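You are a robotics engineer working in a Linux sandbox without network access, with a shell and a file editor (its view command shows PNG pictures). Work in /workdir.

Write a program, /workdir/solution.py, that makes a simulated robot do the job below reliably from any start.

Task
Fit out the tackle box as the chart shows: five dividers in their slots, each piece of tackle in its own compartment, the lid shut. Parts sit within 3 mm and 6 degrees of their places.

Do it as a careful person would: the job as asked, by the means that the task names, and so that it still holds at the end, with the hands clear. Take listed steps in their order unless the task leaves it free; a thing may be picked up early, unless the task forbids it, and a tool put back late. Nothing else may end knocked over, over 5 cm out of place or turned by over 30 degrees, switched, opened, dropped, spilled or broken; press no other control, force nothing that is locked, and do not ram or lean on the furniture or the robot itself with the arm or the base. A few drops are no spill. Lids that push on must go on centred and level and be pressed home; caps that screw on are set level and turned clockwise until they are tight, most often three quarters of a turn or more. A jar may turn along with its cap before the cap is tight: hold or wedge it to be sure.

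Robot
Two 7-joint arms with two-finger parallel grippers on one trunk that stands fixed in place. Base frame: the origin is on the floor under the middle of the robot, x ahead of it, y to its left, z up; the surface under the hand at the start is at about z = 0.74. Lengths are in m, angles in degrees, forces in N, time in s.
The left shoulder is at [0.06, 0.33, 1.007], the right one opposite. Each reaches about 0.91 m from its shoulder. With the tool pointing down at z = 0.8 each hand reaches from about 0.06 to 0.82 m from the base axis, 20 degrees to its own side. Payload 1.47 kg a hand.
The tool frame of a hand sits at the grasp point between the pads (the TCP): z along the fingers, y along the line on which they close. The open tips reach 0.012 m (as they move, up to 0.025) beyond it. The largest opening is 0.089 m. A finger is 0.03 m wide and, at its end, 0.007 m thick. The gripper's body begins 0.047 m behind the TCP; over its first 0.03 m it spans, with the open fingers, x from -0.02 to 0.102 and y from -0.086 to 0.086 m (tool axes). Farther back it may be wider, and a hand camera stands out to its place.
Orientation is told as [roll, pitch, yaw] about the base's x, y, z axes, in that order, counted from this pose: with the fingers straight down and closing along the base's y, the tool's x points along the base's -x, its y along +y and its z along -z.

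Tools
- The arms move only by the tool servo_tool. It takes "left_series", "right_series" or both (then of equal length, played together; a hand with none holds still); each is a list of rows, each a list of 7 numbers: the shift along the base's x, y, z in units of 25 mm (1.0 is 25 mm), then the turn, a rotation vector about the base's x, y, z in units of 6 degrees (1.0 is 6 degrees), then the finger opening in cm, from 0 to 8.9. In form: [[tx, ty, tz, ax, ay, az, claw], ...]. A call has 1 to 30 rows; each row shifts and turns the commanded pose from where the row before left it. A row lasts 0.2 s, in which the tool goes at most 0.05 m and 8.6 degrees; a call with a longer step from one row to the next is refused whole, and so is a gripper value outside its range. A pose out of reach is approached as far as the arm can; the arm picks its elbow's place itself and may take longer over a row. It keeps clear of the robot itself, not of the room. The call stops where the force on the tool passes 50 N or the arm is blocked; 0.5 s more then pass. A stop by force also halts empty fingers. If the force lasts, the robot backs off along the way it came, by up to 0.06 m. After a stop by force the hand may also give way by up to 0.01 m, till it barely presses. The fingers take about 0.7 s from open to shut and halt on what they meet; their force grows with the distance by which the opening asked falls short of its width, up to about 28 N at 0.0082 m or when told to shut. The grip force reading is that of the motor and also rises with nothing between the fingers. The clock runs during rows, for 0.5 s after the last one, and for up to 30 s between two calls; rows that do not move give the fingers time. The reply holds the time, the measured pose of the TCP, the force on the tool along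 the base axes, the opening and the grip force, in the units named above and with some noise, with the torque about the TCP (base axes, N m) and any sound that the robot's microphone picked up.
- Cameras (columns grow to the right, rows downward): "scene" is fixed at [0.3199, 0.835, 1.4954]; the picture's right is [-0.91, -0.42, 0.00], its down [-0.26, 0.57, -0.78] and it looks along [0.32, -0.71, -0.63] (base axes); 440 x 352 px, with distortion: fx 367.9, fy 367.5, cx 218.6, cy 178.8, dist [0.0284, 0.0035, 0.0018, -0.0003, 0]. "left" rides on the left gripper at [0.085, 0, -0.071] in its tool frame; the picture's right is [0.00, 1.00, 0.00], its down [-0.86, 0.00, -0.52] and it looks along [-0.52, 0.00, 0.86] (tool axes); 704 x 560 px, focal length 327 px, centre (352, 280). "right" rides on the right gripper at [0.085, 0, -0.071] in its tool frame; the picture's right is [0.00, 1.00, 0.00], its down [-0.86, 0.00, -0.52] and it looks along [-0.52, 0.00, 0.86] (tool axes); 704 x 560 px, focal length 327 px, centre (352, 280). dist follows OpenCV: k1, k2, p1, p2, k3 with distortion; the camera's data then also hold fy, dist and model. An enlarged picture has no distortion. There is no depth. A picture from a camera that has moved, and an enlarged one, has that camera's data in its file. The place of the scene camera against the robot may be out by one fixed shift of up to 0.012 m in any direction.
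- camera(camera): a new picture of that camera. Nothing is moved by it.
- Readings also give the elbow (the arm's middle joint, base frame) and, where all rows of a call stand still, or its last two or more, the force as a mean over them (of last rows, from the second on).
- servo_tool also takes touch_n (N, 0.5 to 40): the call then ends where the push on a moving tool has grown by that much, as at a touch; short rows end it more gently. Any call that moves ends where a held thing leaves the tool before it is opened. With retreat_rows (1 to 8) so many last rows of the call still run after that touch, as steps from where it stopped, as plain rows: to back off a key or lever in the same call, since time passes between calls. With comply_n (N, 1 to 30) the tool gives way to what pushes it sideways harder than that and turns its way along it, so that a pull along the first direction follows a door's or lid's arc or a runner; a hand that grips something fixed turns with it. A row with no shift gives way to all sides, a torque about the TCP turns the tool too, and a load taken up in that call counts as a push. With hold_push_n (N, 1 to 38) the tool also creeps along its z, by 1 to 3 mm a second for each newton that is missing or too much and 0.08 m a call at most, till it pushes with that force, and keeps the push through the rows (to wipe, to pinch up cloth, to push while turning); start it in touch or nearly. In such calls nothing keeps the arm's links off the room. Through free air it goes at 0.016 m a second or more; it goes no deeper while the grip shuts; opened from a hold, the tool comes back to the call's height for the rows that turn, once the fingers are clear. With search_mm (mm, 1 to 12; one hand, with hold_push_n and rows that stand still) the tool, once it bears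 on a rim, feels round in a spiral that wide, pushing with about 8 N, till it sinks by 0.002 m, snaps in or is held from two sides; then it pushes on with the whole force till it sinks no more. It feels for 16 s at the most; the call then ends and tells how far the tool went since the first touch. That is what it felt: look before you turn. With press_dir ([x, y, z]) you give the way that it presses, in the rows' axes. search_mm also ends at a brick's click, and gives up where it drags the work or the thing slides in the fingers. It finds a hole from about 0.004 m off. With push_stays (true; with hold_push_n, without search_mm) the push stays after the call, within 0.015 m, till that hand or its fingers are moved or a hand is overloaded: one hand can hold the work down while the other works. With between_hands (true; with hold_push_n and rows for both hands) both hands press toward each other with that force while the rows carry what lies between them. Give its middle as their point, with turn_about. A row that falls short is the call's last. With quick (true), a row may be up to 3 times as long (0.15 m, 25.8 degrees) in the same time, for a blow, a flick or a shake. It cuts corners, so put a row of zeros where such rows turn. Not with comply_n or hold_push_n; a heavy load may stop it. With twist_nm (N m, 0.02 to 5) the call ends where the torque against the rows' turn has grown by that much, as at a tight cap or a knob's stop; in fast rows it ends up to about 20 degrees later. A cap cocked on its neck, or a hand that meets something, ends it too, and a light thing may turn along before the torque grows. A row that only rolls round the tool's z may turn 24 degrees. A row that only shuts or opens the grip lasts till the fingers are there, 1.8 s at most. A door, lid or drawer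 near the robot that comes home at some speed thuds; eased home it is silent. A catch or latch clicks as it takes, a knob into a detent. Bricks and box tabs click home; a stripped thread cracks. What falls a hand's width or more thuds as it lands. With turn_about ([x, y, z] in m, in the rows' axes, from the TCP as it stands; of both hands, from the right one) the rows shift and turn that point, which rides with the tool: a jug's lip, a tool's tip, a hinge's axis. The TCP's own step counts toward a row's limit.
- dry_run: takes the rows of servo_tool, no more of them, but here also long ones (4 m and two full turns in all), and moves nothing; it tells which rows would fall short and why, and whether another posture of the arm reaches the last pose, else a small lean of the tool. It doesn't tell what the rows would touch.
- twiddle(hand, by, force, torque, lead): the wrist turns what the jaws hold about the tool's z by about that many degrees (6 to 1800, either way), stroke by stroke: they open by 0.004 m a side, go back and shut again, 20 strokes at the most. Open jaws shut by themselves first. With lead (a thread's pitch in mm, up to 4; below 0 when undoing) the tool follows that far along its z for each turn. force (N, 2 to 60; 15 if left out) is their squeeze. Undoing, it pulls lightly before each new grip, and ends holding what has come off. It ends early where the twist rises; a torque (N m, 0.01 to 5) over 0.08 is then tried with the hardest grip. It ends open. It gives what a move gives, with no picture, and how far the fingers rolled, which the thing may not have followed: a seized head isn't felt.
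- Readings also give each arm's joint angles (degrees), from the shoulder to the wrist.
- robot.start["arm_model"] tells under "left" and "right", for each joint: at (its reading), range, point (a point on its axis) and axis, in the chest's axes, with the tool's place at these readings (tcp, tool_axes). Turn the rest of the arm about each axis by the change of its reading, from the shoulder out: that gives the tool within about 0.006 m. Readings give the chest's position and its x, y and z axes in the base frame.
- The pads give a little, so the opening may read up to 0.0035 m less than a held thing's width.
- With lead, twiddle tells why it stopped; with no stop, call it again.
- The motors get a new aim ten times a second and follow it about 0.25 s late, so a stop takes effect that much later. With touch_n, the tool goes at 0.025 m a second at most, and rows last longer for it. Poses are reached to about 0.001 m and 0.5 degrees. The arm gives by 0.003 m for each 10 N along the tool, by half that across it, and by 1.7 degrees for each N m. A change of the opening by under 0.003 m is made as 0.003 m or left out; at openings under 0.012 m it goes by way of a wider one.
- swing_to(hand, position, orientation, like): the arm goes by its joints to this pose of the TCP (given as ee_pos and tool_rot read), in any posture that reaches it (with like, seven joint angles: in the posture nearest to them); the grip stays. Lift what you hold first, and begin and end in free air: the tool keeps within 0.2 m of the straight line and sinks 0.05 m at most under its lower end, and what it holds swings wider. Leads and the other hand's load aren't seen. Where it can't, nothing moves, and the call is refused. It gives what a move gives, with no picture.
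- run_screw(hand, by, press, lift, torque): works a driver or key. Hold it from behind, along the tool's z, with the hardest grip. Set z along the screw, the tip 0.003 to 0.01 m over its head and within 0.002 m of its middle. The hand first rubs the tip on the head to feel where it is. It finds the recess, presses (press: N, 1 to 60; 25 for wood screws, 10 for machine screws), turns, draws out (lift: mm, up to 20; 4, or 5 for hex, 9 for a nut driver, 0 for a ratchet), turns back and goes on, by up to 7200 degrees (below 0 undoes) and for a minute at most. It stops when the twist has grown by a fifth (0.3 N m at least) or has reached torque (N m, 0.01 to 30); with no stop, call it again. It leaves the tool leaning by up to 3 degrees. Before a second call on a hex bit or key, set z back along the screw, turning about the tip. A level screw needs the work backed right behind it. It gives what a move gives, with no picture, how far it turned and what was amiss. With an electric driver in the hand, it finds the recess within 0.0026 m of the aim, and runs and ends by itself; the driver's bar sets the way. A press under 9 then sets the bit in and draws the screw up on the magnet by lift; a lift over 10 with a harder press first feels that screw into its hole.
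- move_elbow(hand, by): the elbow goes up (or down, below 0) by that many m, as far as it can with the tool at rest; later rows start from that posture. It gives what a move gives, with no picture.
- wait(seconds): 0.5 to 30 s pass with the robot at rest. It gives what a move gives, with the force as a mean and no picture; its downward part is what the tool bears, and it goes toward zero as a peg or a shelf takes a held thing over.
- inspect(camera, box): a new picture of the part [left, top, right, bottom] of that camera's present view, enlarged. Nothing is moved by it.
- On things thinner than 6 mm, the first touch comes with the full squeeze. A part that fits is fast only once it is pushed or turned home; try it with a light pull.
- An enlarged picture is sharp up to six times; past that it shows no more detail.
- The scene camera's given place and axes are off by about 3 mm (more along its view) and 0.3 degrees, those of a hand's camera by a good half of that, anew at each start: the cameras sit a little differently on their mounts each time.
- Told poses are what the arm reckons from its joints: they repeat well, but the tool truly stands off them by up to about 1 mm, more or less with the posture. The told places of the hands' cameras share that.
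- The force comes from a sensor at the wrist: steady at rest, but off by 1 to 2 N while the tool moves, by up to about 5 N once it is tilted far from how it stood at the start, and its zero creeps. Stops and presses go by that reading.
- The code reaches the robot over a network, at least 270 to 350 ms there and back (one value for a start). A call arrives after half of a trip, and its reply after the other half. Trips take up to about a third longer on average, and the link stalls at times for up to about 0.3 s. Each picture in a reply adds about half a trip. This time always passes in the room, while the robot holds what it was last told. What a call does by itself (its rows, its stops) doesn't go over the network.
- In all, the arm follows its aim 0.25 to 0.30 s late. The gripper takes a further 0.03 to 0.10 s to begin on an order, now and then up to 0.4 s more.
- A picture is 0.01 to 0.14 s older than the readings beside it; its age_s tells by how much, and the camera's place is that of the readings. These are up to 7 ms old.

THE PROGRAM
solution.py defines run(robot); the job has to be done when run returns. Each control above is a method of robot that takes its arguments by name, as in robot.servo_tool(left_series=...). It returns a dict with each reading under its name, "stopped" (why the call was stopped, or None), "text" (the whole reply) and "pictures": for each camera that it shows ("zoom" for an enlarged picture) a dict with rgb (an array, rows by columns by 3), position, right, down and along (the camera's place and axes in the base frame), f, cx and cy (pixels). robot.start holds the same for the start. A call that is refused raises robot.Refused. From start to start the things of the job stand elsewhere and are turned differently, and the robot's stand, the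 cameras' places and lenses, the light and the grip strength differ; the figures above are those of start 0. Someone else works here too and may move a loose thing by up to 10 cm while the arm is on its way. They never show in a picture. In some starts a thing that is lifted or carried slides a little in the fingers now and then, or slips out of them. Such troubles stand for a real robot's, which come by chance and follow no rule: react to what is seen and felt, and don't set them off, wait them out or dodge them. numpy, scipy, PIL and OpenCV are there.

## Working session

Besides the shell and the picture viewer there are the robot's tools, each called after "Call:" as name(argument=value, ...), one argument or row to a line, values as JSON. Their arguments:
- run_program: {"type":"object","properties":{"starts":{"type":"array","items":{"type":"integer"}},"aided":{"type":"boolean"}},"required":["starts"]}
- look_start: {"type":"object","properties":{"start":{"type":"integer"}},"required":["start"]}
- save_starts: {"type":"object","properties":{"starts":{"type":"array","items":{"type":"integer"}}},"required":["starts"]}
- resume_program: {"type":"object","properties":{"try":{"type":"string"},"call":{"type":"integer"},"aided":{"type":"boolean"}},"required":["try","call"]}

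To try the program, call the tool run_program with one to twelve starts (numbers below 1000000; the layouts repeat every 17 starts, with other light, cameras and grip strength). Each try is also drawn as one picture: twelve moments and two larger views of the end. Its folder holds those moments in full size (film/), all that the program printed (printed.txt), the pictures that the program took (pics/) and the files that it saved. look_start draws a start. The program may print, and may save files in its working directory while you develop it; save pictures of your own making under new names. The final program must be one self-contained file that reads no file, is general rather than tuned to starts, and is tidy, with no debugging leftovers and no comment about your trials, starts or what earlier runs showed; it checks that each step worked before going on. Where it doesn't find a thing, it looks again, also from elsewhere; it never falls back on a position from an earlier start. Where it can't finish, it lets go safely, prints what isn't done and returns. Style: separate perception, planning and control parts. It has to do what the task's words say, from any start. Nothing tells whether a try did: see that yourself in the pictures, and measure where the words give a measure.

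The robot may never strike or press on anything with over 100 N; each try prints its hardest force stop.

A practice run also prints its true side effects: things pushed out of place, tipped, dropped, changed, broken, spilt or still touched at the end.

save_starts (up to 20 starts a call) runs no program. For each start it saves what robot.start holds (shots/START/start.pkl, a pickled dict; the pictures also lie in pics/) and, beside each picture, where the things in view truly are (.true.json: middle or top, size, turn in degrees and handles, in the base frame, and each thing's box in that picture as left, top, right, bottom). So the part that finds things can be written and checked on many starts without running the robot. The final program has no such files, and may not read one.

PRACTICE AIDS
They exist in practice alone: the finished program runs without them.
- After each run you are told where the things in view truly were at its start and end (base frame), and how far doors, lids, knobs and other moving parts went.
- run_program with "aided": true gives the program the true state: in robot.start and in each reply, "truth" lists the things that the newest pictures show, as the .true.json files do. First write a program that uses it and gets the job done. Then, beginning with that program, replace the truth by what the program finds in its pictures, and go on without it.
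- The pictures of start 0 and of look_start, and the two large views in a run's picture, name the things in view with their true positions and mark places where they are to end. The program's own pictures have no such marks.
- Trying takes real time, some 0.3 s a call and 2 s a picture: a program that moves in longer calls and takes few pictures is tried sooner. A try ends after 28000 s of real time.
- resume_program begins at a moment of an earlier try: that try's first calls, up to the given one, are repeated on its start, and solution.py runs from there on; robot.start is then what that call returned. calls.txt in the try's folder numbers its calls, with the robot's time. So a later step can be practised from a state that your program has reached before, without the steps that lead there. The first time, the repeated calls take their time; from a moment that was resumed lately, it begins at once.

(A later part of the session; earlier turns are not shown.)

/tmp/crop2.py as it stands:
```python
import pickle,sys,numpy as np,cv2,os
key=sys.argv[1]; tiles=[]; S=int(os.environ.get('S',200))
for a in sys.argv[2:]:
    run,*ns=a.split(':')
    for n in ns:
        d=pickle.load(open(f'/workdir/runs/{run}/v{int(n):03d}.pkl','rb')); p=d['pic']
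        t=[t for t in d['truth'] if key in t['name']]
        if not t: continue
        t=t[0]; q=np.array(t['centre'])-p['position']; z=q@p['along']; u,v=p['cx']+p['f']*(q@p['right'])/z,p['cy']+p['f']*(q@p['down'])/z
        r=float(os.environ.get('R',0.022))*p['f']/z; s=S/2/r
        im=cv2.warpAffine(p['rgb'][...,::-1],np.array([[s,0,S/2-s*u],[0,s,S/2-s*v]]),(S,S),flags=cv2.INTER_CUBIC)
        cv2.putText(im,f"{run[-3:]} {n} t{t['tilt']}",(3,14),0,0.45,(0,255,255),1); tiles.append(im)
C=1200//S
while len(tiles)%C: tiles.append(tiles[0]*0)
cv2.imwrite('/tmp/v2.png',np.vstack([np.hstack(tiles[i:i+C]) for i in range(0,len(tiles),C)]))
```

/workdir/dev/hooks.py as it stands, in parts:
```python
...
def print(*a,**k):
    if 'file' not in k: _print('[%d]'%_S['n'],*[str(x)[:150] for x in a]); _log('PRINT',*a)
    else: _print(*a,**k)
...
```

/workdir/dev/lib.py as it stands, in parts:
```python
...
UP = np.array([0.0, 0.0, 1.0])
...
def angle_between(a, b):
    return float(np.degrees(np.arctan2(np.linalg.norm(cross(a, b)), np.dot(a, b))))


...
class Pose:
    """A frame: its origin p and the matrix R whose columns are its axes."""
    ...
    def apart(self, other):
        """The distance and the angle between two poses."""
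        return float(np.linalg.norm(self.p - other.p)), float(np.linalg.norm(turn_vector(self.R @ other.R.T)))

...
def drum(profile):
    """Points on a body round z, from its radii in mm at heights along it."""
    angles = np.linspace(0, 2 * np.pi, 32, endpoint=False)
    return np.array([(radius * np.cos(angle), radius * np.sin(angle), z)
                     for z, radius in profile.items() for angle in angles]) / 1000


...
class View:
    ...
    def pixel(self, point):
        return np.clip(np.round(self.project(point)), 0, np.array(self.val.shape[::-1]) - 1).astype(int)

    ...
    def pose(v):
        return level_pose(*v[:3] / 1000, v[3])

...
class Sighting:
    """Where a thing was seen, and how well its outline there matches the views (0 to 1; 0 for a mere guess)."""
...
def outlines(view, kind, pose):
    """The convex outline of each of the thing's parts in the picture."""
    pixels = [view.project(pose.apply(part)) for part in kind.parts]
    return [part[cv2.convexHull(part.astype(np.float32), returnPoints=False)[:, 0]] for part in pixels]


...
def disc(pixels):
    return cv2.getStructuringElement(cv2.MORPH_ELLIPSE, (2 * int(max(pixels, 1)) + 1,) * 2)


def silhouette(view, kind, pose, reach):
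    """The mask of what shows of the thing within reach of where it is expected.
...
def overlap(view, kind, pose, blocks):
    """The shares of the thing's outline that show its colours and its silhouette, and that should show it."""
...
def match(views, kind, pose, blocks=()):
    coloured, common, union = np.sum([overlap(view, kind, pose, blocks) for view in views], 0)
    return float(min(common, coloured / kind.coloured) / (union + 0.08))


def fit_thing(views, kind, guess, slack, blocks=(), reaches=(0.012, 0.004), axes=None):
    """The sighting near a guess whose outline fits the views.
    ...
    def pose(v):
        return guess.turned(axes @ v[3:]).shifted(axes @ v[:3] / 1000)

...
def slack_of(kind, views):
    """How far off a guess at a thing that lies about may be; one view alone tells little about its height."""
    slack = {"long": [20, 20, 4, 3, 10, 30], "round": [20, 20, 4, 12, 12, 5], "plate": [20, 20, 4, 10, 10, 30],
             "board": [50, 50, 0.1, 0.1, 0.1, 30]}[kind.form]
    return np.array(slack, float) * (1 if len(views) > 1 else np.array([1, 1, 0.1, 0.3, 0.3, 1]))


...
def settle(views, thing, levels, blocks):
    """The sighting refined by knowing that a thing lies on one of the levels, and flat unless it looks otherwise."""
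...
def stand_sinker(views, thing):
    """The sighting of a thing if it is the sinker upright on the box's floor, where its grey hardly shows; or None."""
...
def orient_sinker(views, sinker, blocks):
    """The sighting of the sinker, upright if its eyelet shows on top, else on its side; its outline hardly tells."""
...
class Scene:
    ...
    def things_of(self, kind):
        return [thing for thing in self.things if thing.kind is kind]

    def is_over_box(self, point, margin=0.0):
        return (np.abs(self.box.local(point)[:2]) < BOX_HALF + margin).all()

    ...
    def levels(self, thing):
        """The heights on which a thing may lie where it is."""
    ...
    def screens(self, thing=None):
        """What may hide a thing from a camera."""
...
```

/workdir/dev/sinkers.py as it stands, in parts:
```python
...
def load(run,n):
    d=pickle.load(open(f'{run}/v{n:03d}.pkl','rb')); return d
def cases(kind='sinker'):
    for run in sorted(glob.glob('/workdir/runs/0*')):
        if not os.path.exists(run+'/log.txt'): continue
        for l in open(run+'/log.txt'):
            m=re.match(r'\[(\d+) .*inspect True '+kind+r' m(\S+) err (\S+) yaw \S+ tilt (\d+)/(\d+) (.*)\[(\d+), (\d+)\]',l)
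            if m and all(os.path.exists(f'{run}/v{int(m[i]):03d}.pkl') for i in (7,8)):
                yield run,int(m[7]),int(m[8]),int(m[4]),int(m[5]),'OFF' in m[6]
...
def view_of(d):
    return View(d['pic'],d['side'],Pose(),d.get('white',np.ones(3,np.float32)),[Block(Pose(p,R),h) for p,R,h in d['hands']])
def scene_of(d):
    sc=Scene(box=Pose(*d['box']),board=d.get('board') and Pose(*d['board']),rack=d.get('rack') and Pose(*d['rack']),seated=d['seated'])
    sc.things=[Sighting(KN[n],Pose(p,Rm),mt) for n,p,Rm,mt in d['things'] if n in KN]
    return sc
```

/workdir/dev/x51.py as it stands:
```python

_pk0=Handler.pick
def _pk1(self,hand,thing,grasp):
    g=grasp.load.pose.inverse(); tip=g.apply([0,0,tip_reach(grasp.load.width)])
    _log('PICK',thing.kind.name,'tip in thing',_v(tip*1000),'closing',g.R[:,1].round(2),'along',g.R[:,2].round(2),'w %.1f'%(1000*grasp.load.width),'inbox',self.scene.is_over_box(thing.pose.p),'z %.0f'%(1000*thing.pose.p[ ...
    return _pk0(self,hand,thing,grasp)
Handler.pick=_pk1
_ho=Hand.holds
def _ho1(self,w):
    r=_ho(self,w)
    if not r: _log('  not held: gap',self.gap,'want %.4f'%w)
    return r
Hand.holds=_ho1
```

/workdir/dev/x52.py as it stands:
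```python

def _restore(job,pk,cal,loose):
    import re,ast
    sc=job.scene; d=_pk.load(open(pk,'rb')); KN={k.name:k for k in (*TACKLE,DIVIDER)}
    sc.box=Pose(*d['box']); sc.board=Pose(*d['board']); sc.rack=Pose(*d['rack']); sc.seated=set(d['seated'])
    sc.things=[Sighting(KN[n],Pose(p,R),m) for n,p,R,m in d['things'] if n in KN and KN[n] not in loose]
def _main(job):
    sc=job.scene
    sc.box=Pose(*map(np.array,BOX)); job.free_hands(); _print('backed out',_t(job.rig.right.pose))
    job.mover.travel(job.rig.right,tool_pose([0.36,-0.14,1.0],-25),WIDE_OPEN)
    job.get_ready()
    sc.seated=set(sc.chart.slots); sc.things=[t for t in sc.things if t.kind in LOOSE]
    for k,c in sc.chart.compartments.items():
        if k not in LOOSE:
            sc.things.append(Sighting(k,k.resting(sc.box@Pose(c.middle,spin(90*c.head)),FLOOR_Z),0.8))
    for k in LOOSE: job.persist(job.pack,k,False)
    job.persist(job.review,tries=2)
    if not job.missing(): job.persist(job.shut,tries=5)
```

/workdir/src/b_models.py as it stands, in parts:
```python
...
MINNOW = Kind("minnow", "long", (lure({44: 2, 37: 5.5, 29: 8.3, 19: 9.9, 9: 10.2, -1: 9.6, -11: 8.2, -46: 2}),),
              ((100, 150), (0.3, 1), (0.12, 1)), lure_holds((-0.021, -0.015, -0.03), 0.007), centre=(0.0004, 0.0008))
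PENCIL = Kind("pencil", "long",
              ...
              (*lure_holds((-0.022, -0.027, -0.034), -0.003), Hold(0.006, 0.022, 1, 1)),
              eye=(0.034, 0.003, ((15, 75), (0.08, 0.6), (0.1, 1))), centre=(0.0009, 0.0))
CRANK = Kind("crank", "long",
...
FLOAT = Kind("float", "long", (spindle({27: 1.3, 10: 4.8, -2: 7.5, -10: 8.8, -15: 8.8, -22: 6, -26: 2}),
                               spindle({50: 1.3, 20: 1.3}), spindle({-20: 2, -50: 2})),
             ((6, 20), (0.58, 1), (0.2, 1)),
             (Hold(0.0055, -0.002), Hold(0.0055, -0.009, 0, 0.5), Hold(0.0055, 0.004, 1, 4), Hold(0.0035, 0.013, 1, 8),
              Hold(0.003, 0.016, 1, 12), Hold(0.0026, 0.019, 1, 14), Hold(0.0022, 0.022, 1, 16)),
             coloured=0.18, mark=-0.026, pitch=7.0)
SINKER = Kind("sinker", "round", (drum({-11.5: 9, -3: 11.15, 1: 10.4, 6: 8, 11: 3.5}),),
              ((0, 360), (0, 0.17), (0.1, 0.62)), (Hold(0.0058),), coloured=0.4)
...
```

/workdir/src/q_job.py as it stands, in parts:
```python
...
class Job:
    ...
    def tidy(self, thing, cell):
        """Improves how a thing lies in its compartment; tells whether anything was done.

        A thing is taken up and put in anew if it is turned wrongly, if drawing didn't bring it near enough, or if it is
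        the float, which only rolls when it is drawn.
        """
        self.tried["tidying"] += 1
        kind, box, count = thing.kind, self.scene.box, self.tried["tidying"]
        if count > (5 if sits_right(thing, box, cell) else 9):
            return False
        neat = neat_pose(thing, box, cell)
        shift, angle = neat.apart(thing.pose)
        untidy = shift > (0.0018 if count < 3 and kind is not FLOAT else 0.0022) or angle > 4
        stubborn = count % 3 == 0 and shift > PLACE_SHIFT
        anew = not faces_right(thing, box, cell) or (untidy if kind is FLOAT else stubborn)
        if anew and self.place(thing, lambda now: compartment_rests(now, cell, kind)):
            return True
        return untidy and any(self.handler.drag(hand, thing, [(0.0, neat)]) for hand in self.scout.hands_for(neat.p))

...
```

```bash
cd /workdir; python3 - <<'E'
p='src/b_models.py'; s=open(p).read()
s=s.replace("centre=(0.0004, 0.0008))","centre=(0.0004, 0.0014))").replace("centre=(0.0009, 0.0))","centre=(0.0007, 0.0))")
open(p,'w').write(s)
p='src/q_job.py'; s=open(p).read()
s=s.replace("untidy = shift > (0.0018 if count < 3 and kind is not FLOAT else 0.0022) or angle > 4","untidy = shift > (0.0016 if count < 3 else 0.0022) or angle > 4")
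open(p,'w').write(s)
import pickle
d=pickle.load(open('runs/079_start504/v481.pkl','rb'))
open('dev/x55.py','w').write("\nBOX=%r\nLOOSE=[SINKER]\n"%[d['box'][0].tolist(),d['box'][1].tolist()])
E
grep -n "centre" src/*.py | grep -v "c_view\|self.centre" | cut -c1-150; dev/build.sh dev/hooks.py dev/x51.py dev/x52.py dev/x55.py; sed -n 478,484p runs/079_start504/calls.txt | cut -c1-100
```

```text
src/b_models.py:167:    The finger tips reach past the thing's middle by the bite. Lengthwise the pads are centred on the place or, with a
src/b_models.py:189:    lies at the centre in its x and y.
src/b_models.py:202:    centre: tuple = (0.0, 0.0)
src/b_models.py:235:              ((100, 150), (0.3, 1), (0.12, 1)), lure_holds((-0.021, -0.015, -0.03), 0.007), centre=(0.0004, 0.0014))
src/b_models.py:240:              eye=(0.034, 0.003, ((15, 75), (0.08, 0.6), (0.1, 1))), centre=(0.0007, 0.0))
src/b_models.py:245:             centre=(0.0014, 0.0))
src/f_chart.py:114:    _, rotation, position = cv2.solvePnP(outline, (corners - view.centre) / view.focal, np.eye(3), None,
src/k_scene.py:131:    pose = thing.pose.shifted((box.apply(cell.middle) - thing.pose.apply([*thing.kind.centre, 0])) * [1, 1, 0])
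478 839.0 s inspect
479 839.5 s dry_run
480 842.7 s servo_tool
481 843.0 s camera
482 843.9 s inspect
483 852.9 s servo_tool
484 856.1 s servo_tool
```

Call:
resume_program(
  try="079_start504",
  call=482,
  aided=true,
)

```text
start 504: the program ran to its end; ended at 1217 s after 178 calls; force stops 0; side effects: none; picture: runs/080_start504/film.png
truly, at the start (base frame, m): tackle box middle [0.638, -0.003, 0.758], turned -93.0 degrees; yellow divider middle [0.605, 0.333, 0.767], turned -91.0 degrees; yellow divider middle [0.604, 0.293, 0.767], turned -91.0 degrees; yellow divider middle [0.604, 0.253, 0.767], turned -91.0 degrees; yellow divider middle [0.603, 0.213, 0.767], turned -91.0 degrees; yellow divider middle [0.602, 0.173, 0.767], turned -91.0 degrees; green minnow lure middle [0.463, -0.209, 0.748], turned 131.0 degrees; pink pencil lure middle [0.614, -0.234, 0.76], turned -96.0 degrees; orange crank lure middle [0.591, -0.351, 0.76], turned -96.0 degrees; red popper lure middle [0.763, -0.297, 0.748], turned -96.0 degrees; bell sinker middle [0.644, -0.358, 0.763], turned -96.0 degrees; purple bead tub middle [0.448, -0.291, 0.751], turned -151.0 degrees; white float middle [0.486, -0.133, 0.748], turned 177.0 degrees; blue leader spool middle [0.736, -0.415, 0.758], turned 115.0 degrees; tackle board middle [0.633, -0.286, 0.75], turned -96.0 degrees; divider board middle [0.604, 0.253, 0.75], turned -91.0 degrees
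truly, at the end (base frame, m): tackle box middle [0.633, 0.001, 0.758], turned -93.0 degrees; yellow divider middle [0.583, 0.08, 0.759], turned -93.0 degrees; yellow divider middle [0.635, 0.039, 0.759], turned -93.0 degrees; yellow divider middle [0.687, -0.003, 0.759], turned 87.0 degrees; yellow divider middle [0.576, -0.034, 0.759], turned -93.0 degrees; yellow divider middle [0.628, -0.075, 0.759], turned -94.0 degrees; green minnow lure middle [0.69, 0.054, 0.752], turned -94.0 degrees; pink pencil lure middle [0.683, -0.06, 0.752], turned -94.0 degrees; orange crank lure middle [0.636, 0.077, 0.752], turned -92.0 degrees; red popper lure middle [0.63, -0.018, 0.752], turned -93.0 degrees; bell sinker middle [0.627, -0.095, 0.755], turned 41.0 degrees; purple bead tub middle [0.583, 0.099, 0.755], turned 174.0 degrees; white float middle [0.579, 0.025, 0.752], turned -94.0 degrees; blue leader spool middle [0.574, -0.072, 0.752], turned 118.0 degrees; divider board middle [0.604, 0.256, 0.75], turned -91.0 degrees; tackle board middle [0.633, -0.286, 0.75], turned -96.0 degrees
truly, parts that move: tackle box lid turns from 0 (shut) to 125 (open) degrees: 125 at the start, -0 to 125 on the way, -0 at the end
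backed out 630,-21,852 y-0 l0
[54] Setback: the sinker has moved.
[68] drag sinker True 5 529,-130,833 y135 l0 5s
[77] Setback: the sinker has moved.
[96] set down sinker 490,0,754
[114] set down sinker 490,10,754
END min 0,-1,1 y-1 t0 | pen -1,-1,1 y-1 t0 | cra -1,-0,1 y1 t0 | pop -2,-0,1 y0 t0 | sin -1,-1,0 t0 | bea -1,0,1 t0 | flo -1,2,0 y-1 t19 | lea -1,0,1 t0 lid []
[178] The tackle box is fitted out and shut.
calls 178 t 1217.2 real 447
```

```bash
cd /workdir; grep -v "grip 0\|lifted F" runs/080_start504/log.txt | sed -n 4,50p | cut -c1-170; R=0.035 python3 /tmp/crop2.py sinker 080_start504:$(grep -o "inspect True sinker.*" runs/080_start504/log.txt | head -3 | sed -E 's/.*\[([0-9]+), ([0-9]+)\]/\1:\2/' | tr '\n' ':')54:77 
```

```text
[35 918s] cal right [ 0.0001 -0.0021 -0.0002] [-0.05 -0.08 -0.05] [0.6329 0.0015 0.776 ] -3.3
[45 934s] survey right False min 0.82 pen 0.88 cra 0.89 pop 0.91 sin 0.86 flo 0.79 lea 0.90 board 634,-286,746 rack 605,257,746
[51 954s] inspect True sinker m0.85 err -0,-1,0 yaw 0 tilt 101/114  [48, 51]
[51 954s] choose sinker 0s None
[51 954s] choose sinker 1s None
[52 954s] choose sinker 2s right 571,-134,771 y79 l11 open 41/22.5 -> 490,8,772 y-93 l0 drop 0 shift 0
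[52 954s] PICK sinker tip in thing -4,8,-0 closing [ 0.  0. -1.] along [-1.  0. -0.] w 22.5 inbox False z 750
[54 965s] confirm False m0.85 err -0,-1,0 yaw 0 tilt 101/114
[54 965s] PRINT Setback: the sinker has moved.
[60 972s] inspect True sinker m0.80 err 1,0,0 yaw 0 tilt 106/114  [57, 60]
[60 972s] choose sinker 0s None
[60 972s] choose sinker 0s None
[60 972s] choose sinker 1s None
[60 972s] choose sinker 1s None
[66 986s]   reply ["stopped in row 8 (right hand): the force on the tool changed by as much as was asked; the commanded pose now lies on the row's l
[68 992s] PRINT drag sinker True 5 529,-130,833 y135 l0 5s
[74 998s] inspect True sinker m0.84 err 1,1,0 yaw 0 tilt 107/114  [71, 74]
[74 998s] choose sinker 0s None
[74 998s] choose sinker 1s None
[75 998s] choose sinker 2s right 576,-140,773 y-95 l18 open 30/22.5 -> 491,9,775 y87 l8 drop 0 shift 0
[75 998s] PICK sinker tip in thing -1,12,-0 closing [ 0. -0.  1.] along [-0.99  0.14  0.  ] w 22.5 inbox False z 750
[77 1004s] confirm False m0.84 err 1,1,0 yaw 0 tilt 107/114
[77 1004s] PRINT Setback: the sinker has moved.
[83 1012s] inspect True sinker m0.85 err 0,-0,0 yaw 0 tilt 106/114  [80, 83]
[83 1012s] choose sinker 0s None
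[83 1012s] choose sinker 1s None
[84 1012s] choose sinker 2s right 576,-139,775 y80 l23 open 30/22.5 -> 490,7,776 y-93 l16 drop 0 shift 0
[84 1012s] PICK sinker tip in thing 1,14,0 closing [-0. -0. -1.] along [-0.96  0.28  0.  ] w 22.5 inbox False z 750
[86 1022s] confirm True m0.82 err 1,2,0 yaw 0 tilt 106/114
[91 1031s] picked gap 0.0231
[94 1043s]   reply ["stopped in row 6 (right hand): the force on the tool changed by as much as was asked; the commanded pose now lies on the row's l
[94 1043s] let go 490,7,780 y-94 l16 drop 0 F [0.0, -0.1, 0.0]
[96 1046s] PRINT set down sinker 490,0,754
[102 1052s] inspect True sinker m0.87 err -0,-0,-1 yaw 0 tilt 102/93  [99, 102]
[102 1052s] choose sinker 1s None
[103 1052s] choose sinker 2s right 484,1,773 y-178 l45 open 40/22.3 -> 470,11,771 y-3 l29 drop 3 shift 0
[103 1052s] PICK sinker tip in thing -3,-0,-11 closing [-0.  1.  0.] along [ 0.84 -0.   -0.55] w 22.3 inbox False z 750
[105 1062s] confirm True m0.88 err -0,-0,-1 yaw 0 tilt 102/93
[110 1071s] picked gap 0.0228
[112 1079s] let go 470,12,770 y-3 l29 drop 3 F [-1.1, -0.4, -1.3]
[114 1082s] PRINT set down sinker 490,10,754
[121 1095s] inspect True sinker m0.86 err -0,0,1 yaw 0 tilt 0/0  [117, 121]
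[125 1108s] choose sinker 4s right 485,10,771 y-135 l0 open 40/22.3 -> 627,-93,784 y87 l0 drop 10 shift 0
[125 1108s] PICK sinker tip in thing -0,-0,-6 closing [-0.  1.  0.] along [-0. -0. -1.] w 22.3 inbox False z 752
[127 1113s] confirm True m0.88 err -0,0,1 yaw 0 tilt 0/0
[132 1123s] picked gap 0.0219
[138 1129s] in_hand True err -0,1,-0 yaw 0 tilt 0/1 moved 0.0mm 0.0deg gap 0.0219
```

View /tmp/v2.png

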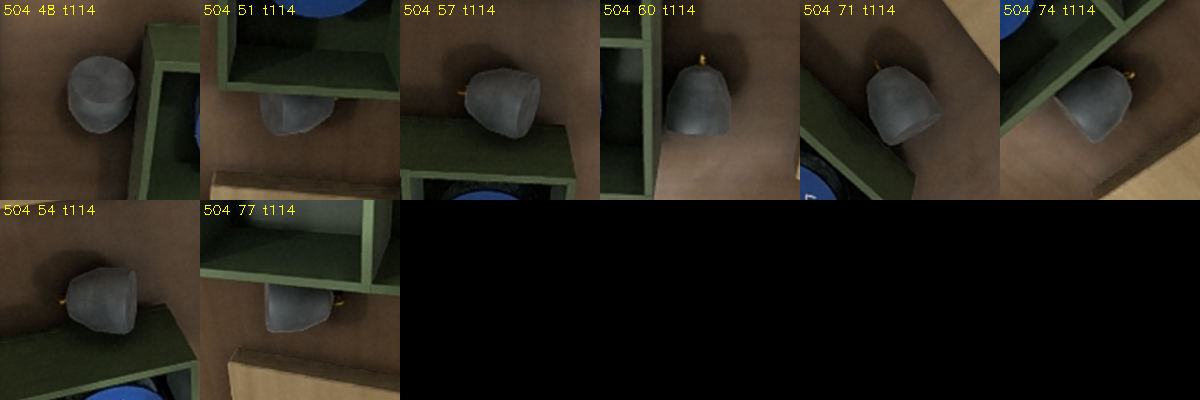

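```bash
cd /workdir; cat > /tmp/cf.py <<'E'
import sys; sys.path.insert(0,'/workdir/dev')
from sinkers import *
for n in (54,77,86):
    d=load('/workdir/runs/080_start504',n); v=view_of(d); sc=scene_of(d); th=sc.things_of(SINKER)[0]; bl=sc.screens(th)
    now=fit_thing([v],SINKER,th.pose,slack_of(SINKER,[v]),bl,(0.007,0.004))
    print(n,th.pose.p.round(4),th.match,'->',now.pose.p.round(4),now.match,now.pose.apart(th.pose),match([v],SINKER,th.pose,bl),overlap(v,SINKER,th.pose,bl),stand_sinker([v],th), sc.is_over_box(th.pose.p))
    im=(v.rgb[...,::-1]*255).astype(np.uint8).copy(); s=silhouette(v,SINKER,th.pose,0.007); im[s&~cv2.erode(s.astype(np.uint8),disc(1)).astype(bool)]=(0,0,255)
    cv2.polylines(im,[outlines(v,SINKER,th.pose)[0].round().astype(np.int32)],True,(0,255,0),1)
    c=v.pixel(th.pose.p); t=cv2.resize(im[c[1]-60:c[1]+60,c[0]-60:c[0]+60],(360,360)); T=t if n==54 else np.hstack([T,t])
cv2.imwrite('/tmp/v2.png',T)
E
python3 /tmp/cf.py
```

```text
54 [ 0.5687 -0.1258  0.7504] 0.8476989206888724 -> [ 0.57   -0.1326  0.7629] 0.8326002262159106 (0.01426272924152426, 0.4446432348416703) 0.7286658653846154 [0.91547278 0.97277937 1.25501433] None False
77 [ 0.5705 -0.1302  0.7502] 0.8402421760543656 -> [ 0.5728 -0.1275  0.7566] 0.8199622463426145 (0.007242559053014293, 0.7788008161124571) 0.7478827758484129 [0.56635071 0.58175355 0.6978673 ] None False
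86 [ 0.5704 -0.1311  0.7503] 0.8486366816796561 -> [ 0.5717 -0.1317  0.7551] 0.8227815324063285 (0.005075188155596343, 0.8644647914853685) 0.7471924451250638 [0.92490119 0.9256917  1.15889328] None False
```

```bash
cd /workdir; cat > /tmp/prof.py <<'E'
import sys,time; sys.path.insert(0,'/workdir/dev')
from sinkers import *
import lib
C=[]
for run,a,b,est,tr,inbox in cases():
    if inbox or (tr>20 and tr not in(93,114)): continue
    ds=[load(run,n) for n in (a,b)]; t=[t for t in ds[1]['truth'] if 'sinker' in t['name']]
    if not t or 'white' not in ds[0]: continue
    sc=scene_of(ds[1])
    if not sc.things_of(SINKER): continue
    th=sc.things_of(SINKER)[0]
    C.append(([view_of(d) for d in ds],sc,th,np.array(t[0]['centre']),tr,run[-8:]+str(a)))
C=[c for c in C if c[4]>20]+[c for c in C if c[4]<20][::2]
print(len(C))
for prof in ({-11.5: 9, -3: 11.15, 1: 10.4, 6: 8, 11: 3.5},{-11.5:11.4,1:10.8,11.5:5.5},{-11.5:11.4,0:10.8,7.5:7.5,11.5:4},{-11.5:10.6,-6:11.15,1:10.7,7.5:7.7,11.5:4}):
    K=replace(SINKER,parts=(drum(prof),)); lib.SINKER=K; E=[]
    for vs,sc,th,c,tr,name in C:
        bl=sc.screens(th); seen=fit_thing(vs,K,Pose(c+[.001,-.001,0]),slack_of(K,vs),bl) if tr<20 else Sighting(K,Pose(c+[.001,-.001,0]),0.7)
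        o=orient_sinker(vs,seen,bl); r=settle(vs,o,sc.levels(o),bl)
        E.append([tr,angle_between(r.pose.R[:,2],UP),r.match,*((r.pose.p-c)*1000),o.match,(o.pose.p-c)[2]*1000])
    E=np.array(E); print(prof)
    for m in (E[:,0]<20,E[:,0]>20):
        e=E[m]; print('  n',len(e),'wrong',int(((e[:,0]<20)!=(e[:,1]<20)).sum()),'tilt err %.1f'%np.abs(e[:,0]-e[:,1]).mean(),'match %.3f %.3f'%(e[:,2].mean(),e[:,6].mean()),'err',e[:,3:6].mean(0).round(2),e[:,3:6].std(0).round(2),'free z %.1f'%e[:,7].mean(),flush=True)
E
timeout 570 python3 /tmp/prof.py
```

```text
64
{-11.5: 9, -3: 11.15, 1: 10.4, 6: 8, 11: 3.5}
  n 44 wrong 0 tilt err 0.0 match 0.860 0.863 err [0.1  0.06 0.5 ] [0.46 0.64 0.  ] free z 1.0
  n 20 wrong 0 tilt err 9.8 match 0.815 0.830 err [-0.14 -0.16 -0.05] [1.46 0.91 0.47] free z 1.8
{-11.5: 11.4, 1: 10.8, 11.5: 5.5}
  n 44 wrong 0 tilt err 0.0 match 0.780 0.781 err [0.18 0.1  0.5 ] [0.55 0.98 0.  ] free z 0.1
  n 20 wrong 0 tilt err 7.8 match 0.826 0.830 err [-0.17  0.24  0.26] [1.27 0.72 0.42] free z 0.8
{-11.5: 11.4, 0: 10.8, 7.5: 7.5, 11.5: 4}
  n 44 wrong 0 tilt err 0.0 match 0.788 0.790 err [0.16 0.04 0.5 ] [0.59 0.96 0.  ] free z 0.7
  n 20 wrong 0 tilt err 8.4 match 0.832 0.841 err [-0.36  0.12  0.04] [1.51 0.81 0.42] free z 1.1
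{-11.5: 10.6, -6: 11.15, 1: 10.7, 7.5: 7.7, 11.5: 4}
  n 44 wrong 0 tilt err 0.0 match 0.820 0.821 err [0.17 0.11 0.5 ] [0.51 0.87 0.  ] free z 0.3
  n 20 wrong 0 tilt err 8.6 match 0.840 0.846 err [-0.15  0.16  0.2 ] [1.36 0.68 0.44] free z 1.1
```

```bash
cd /workdir && ls -la && ls src src_f dev | head -150 && wc -l src/*.py && grep -n "def sight_in_place" -A45 src/e_things.py
```

```text
total 220
drwxr-xr-x  14 agent agent   4096 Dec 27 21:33 .
drwxr-xr-x  22 root  root    4096 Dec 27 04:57 ..
drwxr-xr-x   2 agent agent   4096 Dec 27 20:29 __pycache__
drwxr-xr-x   2 agent agent   4096 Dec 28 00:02 dev
-rw-r--r--   1 agent agent      0 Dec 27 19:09 log.txt
drwxr-xr-x   2 agent agent   4096 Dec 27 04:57 pics
drwxr-xr-x 252 agent agent  12288 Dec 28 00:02 runs
drwxr-xr-x 119 agent agent   4096 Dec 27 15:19 shots
-rw-r--r--   1 agent agent 159208 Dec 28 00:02 solution.py
drwxr-xr-x   2 agent agent   4096 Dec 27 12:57 src
drwxr-xr-x   2 agent agent   4096 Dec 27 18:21 src_b
drwxr-xr-x   2 agent agent   4096 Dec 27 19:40 src_c
drwxr-xr-x   2 agent agent   4096 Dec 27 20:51 src_e
drwxr-xr-x   2 agent agent   4096 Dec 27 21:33 src_f
drwxr-xr-x   2 agent agent   4096 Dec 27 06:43 src_old1
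drwxr-xr-x   3 agent agent   4096 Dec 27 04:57 start0
dev:
a.png
after.txt
b.png
ba0.py
base.py
before.txt
build.sh
c.png
colstat.py
data.py
drags.py
e1.py
e2.py
e3.py
e4.py
ed.py
fh.pkl
final_a.py
final_b.py
final_c.py
final_d.py
final_e.py
final_f.py
glare.pkl
hooks.py
ib.pkl
ib.py
inbox.py
jb.py
lg.sh
lib.py
lib_f.py
lib_old.py
m_left0.png
m_left1.png
m_right0.png
m_right1.png
m_scene0.png
m_scene1.png
meas.py
meas2.py
mkres.py
mont.py
r052.txt
r053.txt
r058.txt
r059.txt
r064.txt
r074.txt
reg.py
resume.py
sc.py
si.pkl
sinkers.py
t1.py
t133.py
t2.py
t220.py
t220b.py
t3.py
t4.py
t5.py
t_a.py
t_alias.py
t_all.py
t_box.py
t_cf.py
t_chart.py
t_chart2.py
t_chart3.py
t_cmp.py
t_cmp2.py
t_col.py
t_div.py
t_drop.py
t_end.py
t_end2.py
t_fh.py
t_fh2.py
t_fit.py
t_fl.py
t_fl2.py
t_fl3.py
t_flat.py
t_gain.py
t_glare.py
t_glare2.py
t_ib2.py
t_ib3.py
t_ib4.py
t_ib5.py
t_ib6.py
t_ib7.py
t_inbox.py
t_lab.py
t_lid.py
t_lid2.py
t_lid3.py
t_light.py
t_off.py
t_plan.py
t_rack.py
t_roll.py
t_search.py
t_seat.py
t_seq.py
t_sh.py
t_show.py
t_si.py
t_si2.py
t_si3.py
t_si4.py
t_si5.py
t_sp.py
t_stray.py
t_tab.py
t_top.py
t_tu2.py
t_tub.py
t_w4.py
t_white.py
t_white2.py
t_white3.py
tile.py
tk.py
trk.py
truth.py
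u1.py
u10.py
u2.py
u3.py
u4.py
u5.py
u6.py
u7.py
u8.py
u9.py
unused.py
util.py
vis.py
wb.py
white.pkl
x1.py
x2.py
x20.py
x21.py
x3.py
x30.py
x31.py
   126 src/a_head.py
   306 src/b_models.py
    91 src/c_view.py
   148 src/d_box.py
   506 src/e_things.py
   132 src/f_chart.py
   109 src/j_plan.py
   505 src/k_scene.py
   151 src/l_moves.py
   228 src/m_control.py
   296 src/n_scout.py
   207 src/p_handle.py
   217 src/q_job.py
  3022 total
383:def sight_in_place(views, thing, blocks):
384-    """The sighting of a thing if the views show it about where it was seen before, else None."""
385-    kind = thing.kind
386-    now = (stand_sinker(views, thing)
387-           or fit_thing(views, kind, thing.pose, slack_of(kind, views[:1]), blocks, (0.007, 0.004)))
388-    shift, angle = now.pose.apart(thing.pose)
389-    shows = now.match > (0.2 if kind is DIVIDER else min(0.45, 0.7 * thing.match))
390-    return now if shows and shift < 0.007 and (angle < 12 or kind.form == "round") else None
391-
392-
393-def sight_held(views, kind, expected, axes, blocks):
394-    """The sighting of a thing between fingers that close along the y of the axes, along which it can't slide.
395-
396-    A divider lies flat against them. Tackle is partly hidden or shaded there; it counts as having slid only where the
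397-    views leave no doubt, and never as having slid upward.
398-    """
399-    play = 0.02 if kind is DIVIDER else 1.5
400-    seen = fit_thing(views, kind, expected, np.array([8, 0.7, 8, play, 10, play]), blocks, (0.012, 0.005, 0.0025), axes)
401-    unmoved = Sighting(kind, expected, match(views, kind, expected, blocks))
402-    shift, angle = seen.pose.apart(expected)
403-    plain = (seen.match > unmoved.match + 0.1 and seen.pose.p[2] < expected.p[2] + 0.002
404-             and (kind.form == "round" or shift > 0.0065 or angle > 8))
405-    return seen if seen.match > 0.5 and (plain or kind is DIVIDER) else unmoved
406-
407-
408-def is_gone(views, thing, blocks):
409-    """Whether the views show the place of an earlier sighting without the thing."""
410-    facing = [view for view in views if view.faces(thing.pose.p, 0.0)]
411-    coloured, _, shown = sum((overlap(view, thing.kind, thing.pose, blocks) for view in facing), np.zeros(3))
412-    return thing.match == 0 or (shown > 0.6 and coloured < 0.3 * thing.kind.coloured * shown)
413-
414-
415-def is_part_of(thing, other):
416-    """Whether a sighting merely shows a part of another, better seen thing."""
417-    inside = other.distance(thing.pose.apply(thing.kind.rough_skin)) < 0.003
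418-    return other.kind is not thing.kind and other.match > thing.match - 0.05 and inside.mean() > 0.55
419-
420-
421-def distinct(things):
422-    """The sightings without those that repeat an earlier one."""
423-    return [thing for number, thing in enumerate(things)
424-            if all(thing.pose.apart(earlier.pose)[0] > 0.025 for earlier in things[:number])]
425-
426-
427-def sight_racked(views, rack, place, blocks):
428-    """The sighting of a divider at a place in the rack. It may lean there; the fingers will set it upright."""
```

```bash
cd /workdir && cp dev/final_f.py solution.py && cat /tmp/cf.py && cat dev/build.sh
```

```text
import sys; sys.path.insert(0,'/workdir/dev')
from sinkers import *
for n in (54,77,86):
    d=load('/workdir/runs/080_start504',n); v=view_of(d); sc=scene_of(d); th=sc.things_of(SINKER)[0]; bl=sc.screens(th)
    now=fit_thing([v],SINKER,th.pose,slack_of(SINKER,[v]),bl,(0.007,0.004))
    print(n,th.pose.p.round(4),th.match,'->',now.pose.p.round(4),now.match,now.pose.apart(th.pose),match([v],SINKER,th.pose,bl),overlap(v,SINKER,th.pose,bl),stand_sinker([v],th), sc.is_over_box(th.pose.p))
    im=(v.rgb[...,::-1]*255).astype(np.uint8).copy(); s=silhouette(v,SINKER,th.pose,0.007); im[s&~cv2.erode(s.astype(np.uint8),disc(1)).astype(bool)]=(0,0,255)
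    cv2.polylines(im,[outlines(v,SINKER,th.pose)[0].round().astype(np.int32)],True,(0,255,0),1)
    c=v.pixel(th.pose.p); t=cv2.resize(im[c[1]-60:c[1]+60,c[0]-60:c[0]+60],(360,360)); T=t if n==54 else np.hstack([T,t])
cv2.imwrite('/tmp/v2.png',T)
#!/bin/bash
# build.sh [extra files]: library -> dev/lib.py ; library + extra -> solution.py
cd /workdir; cat src/*.py > dev/lib.py
if [ "$1" == "lib" ]; then exit; fi
cat src/*.py "$@" > solution.py
```

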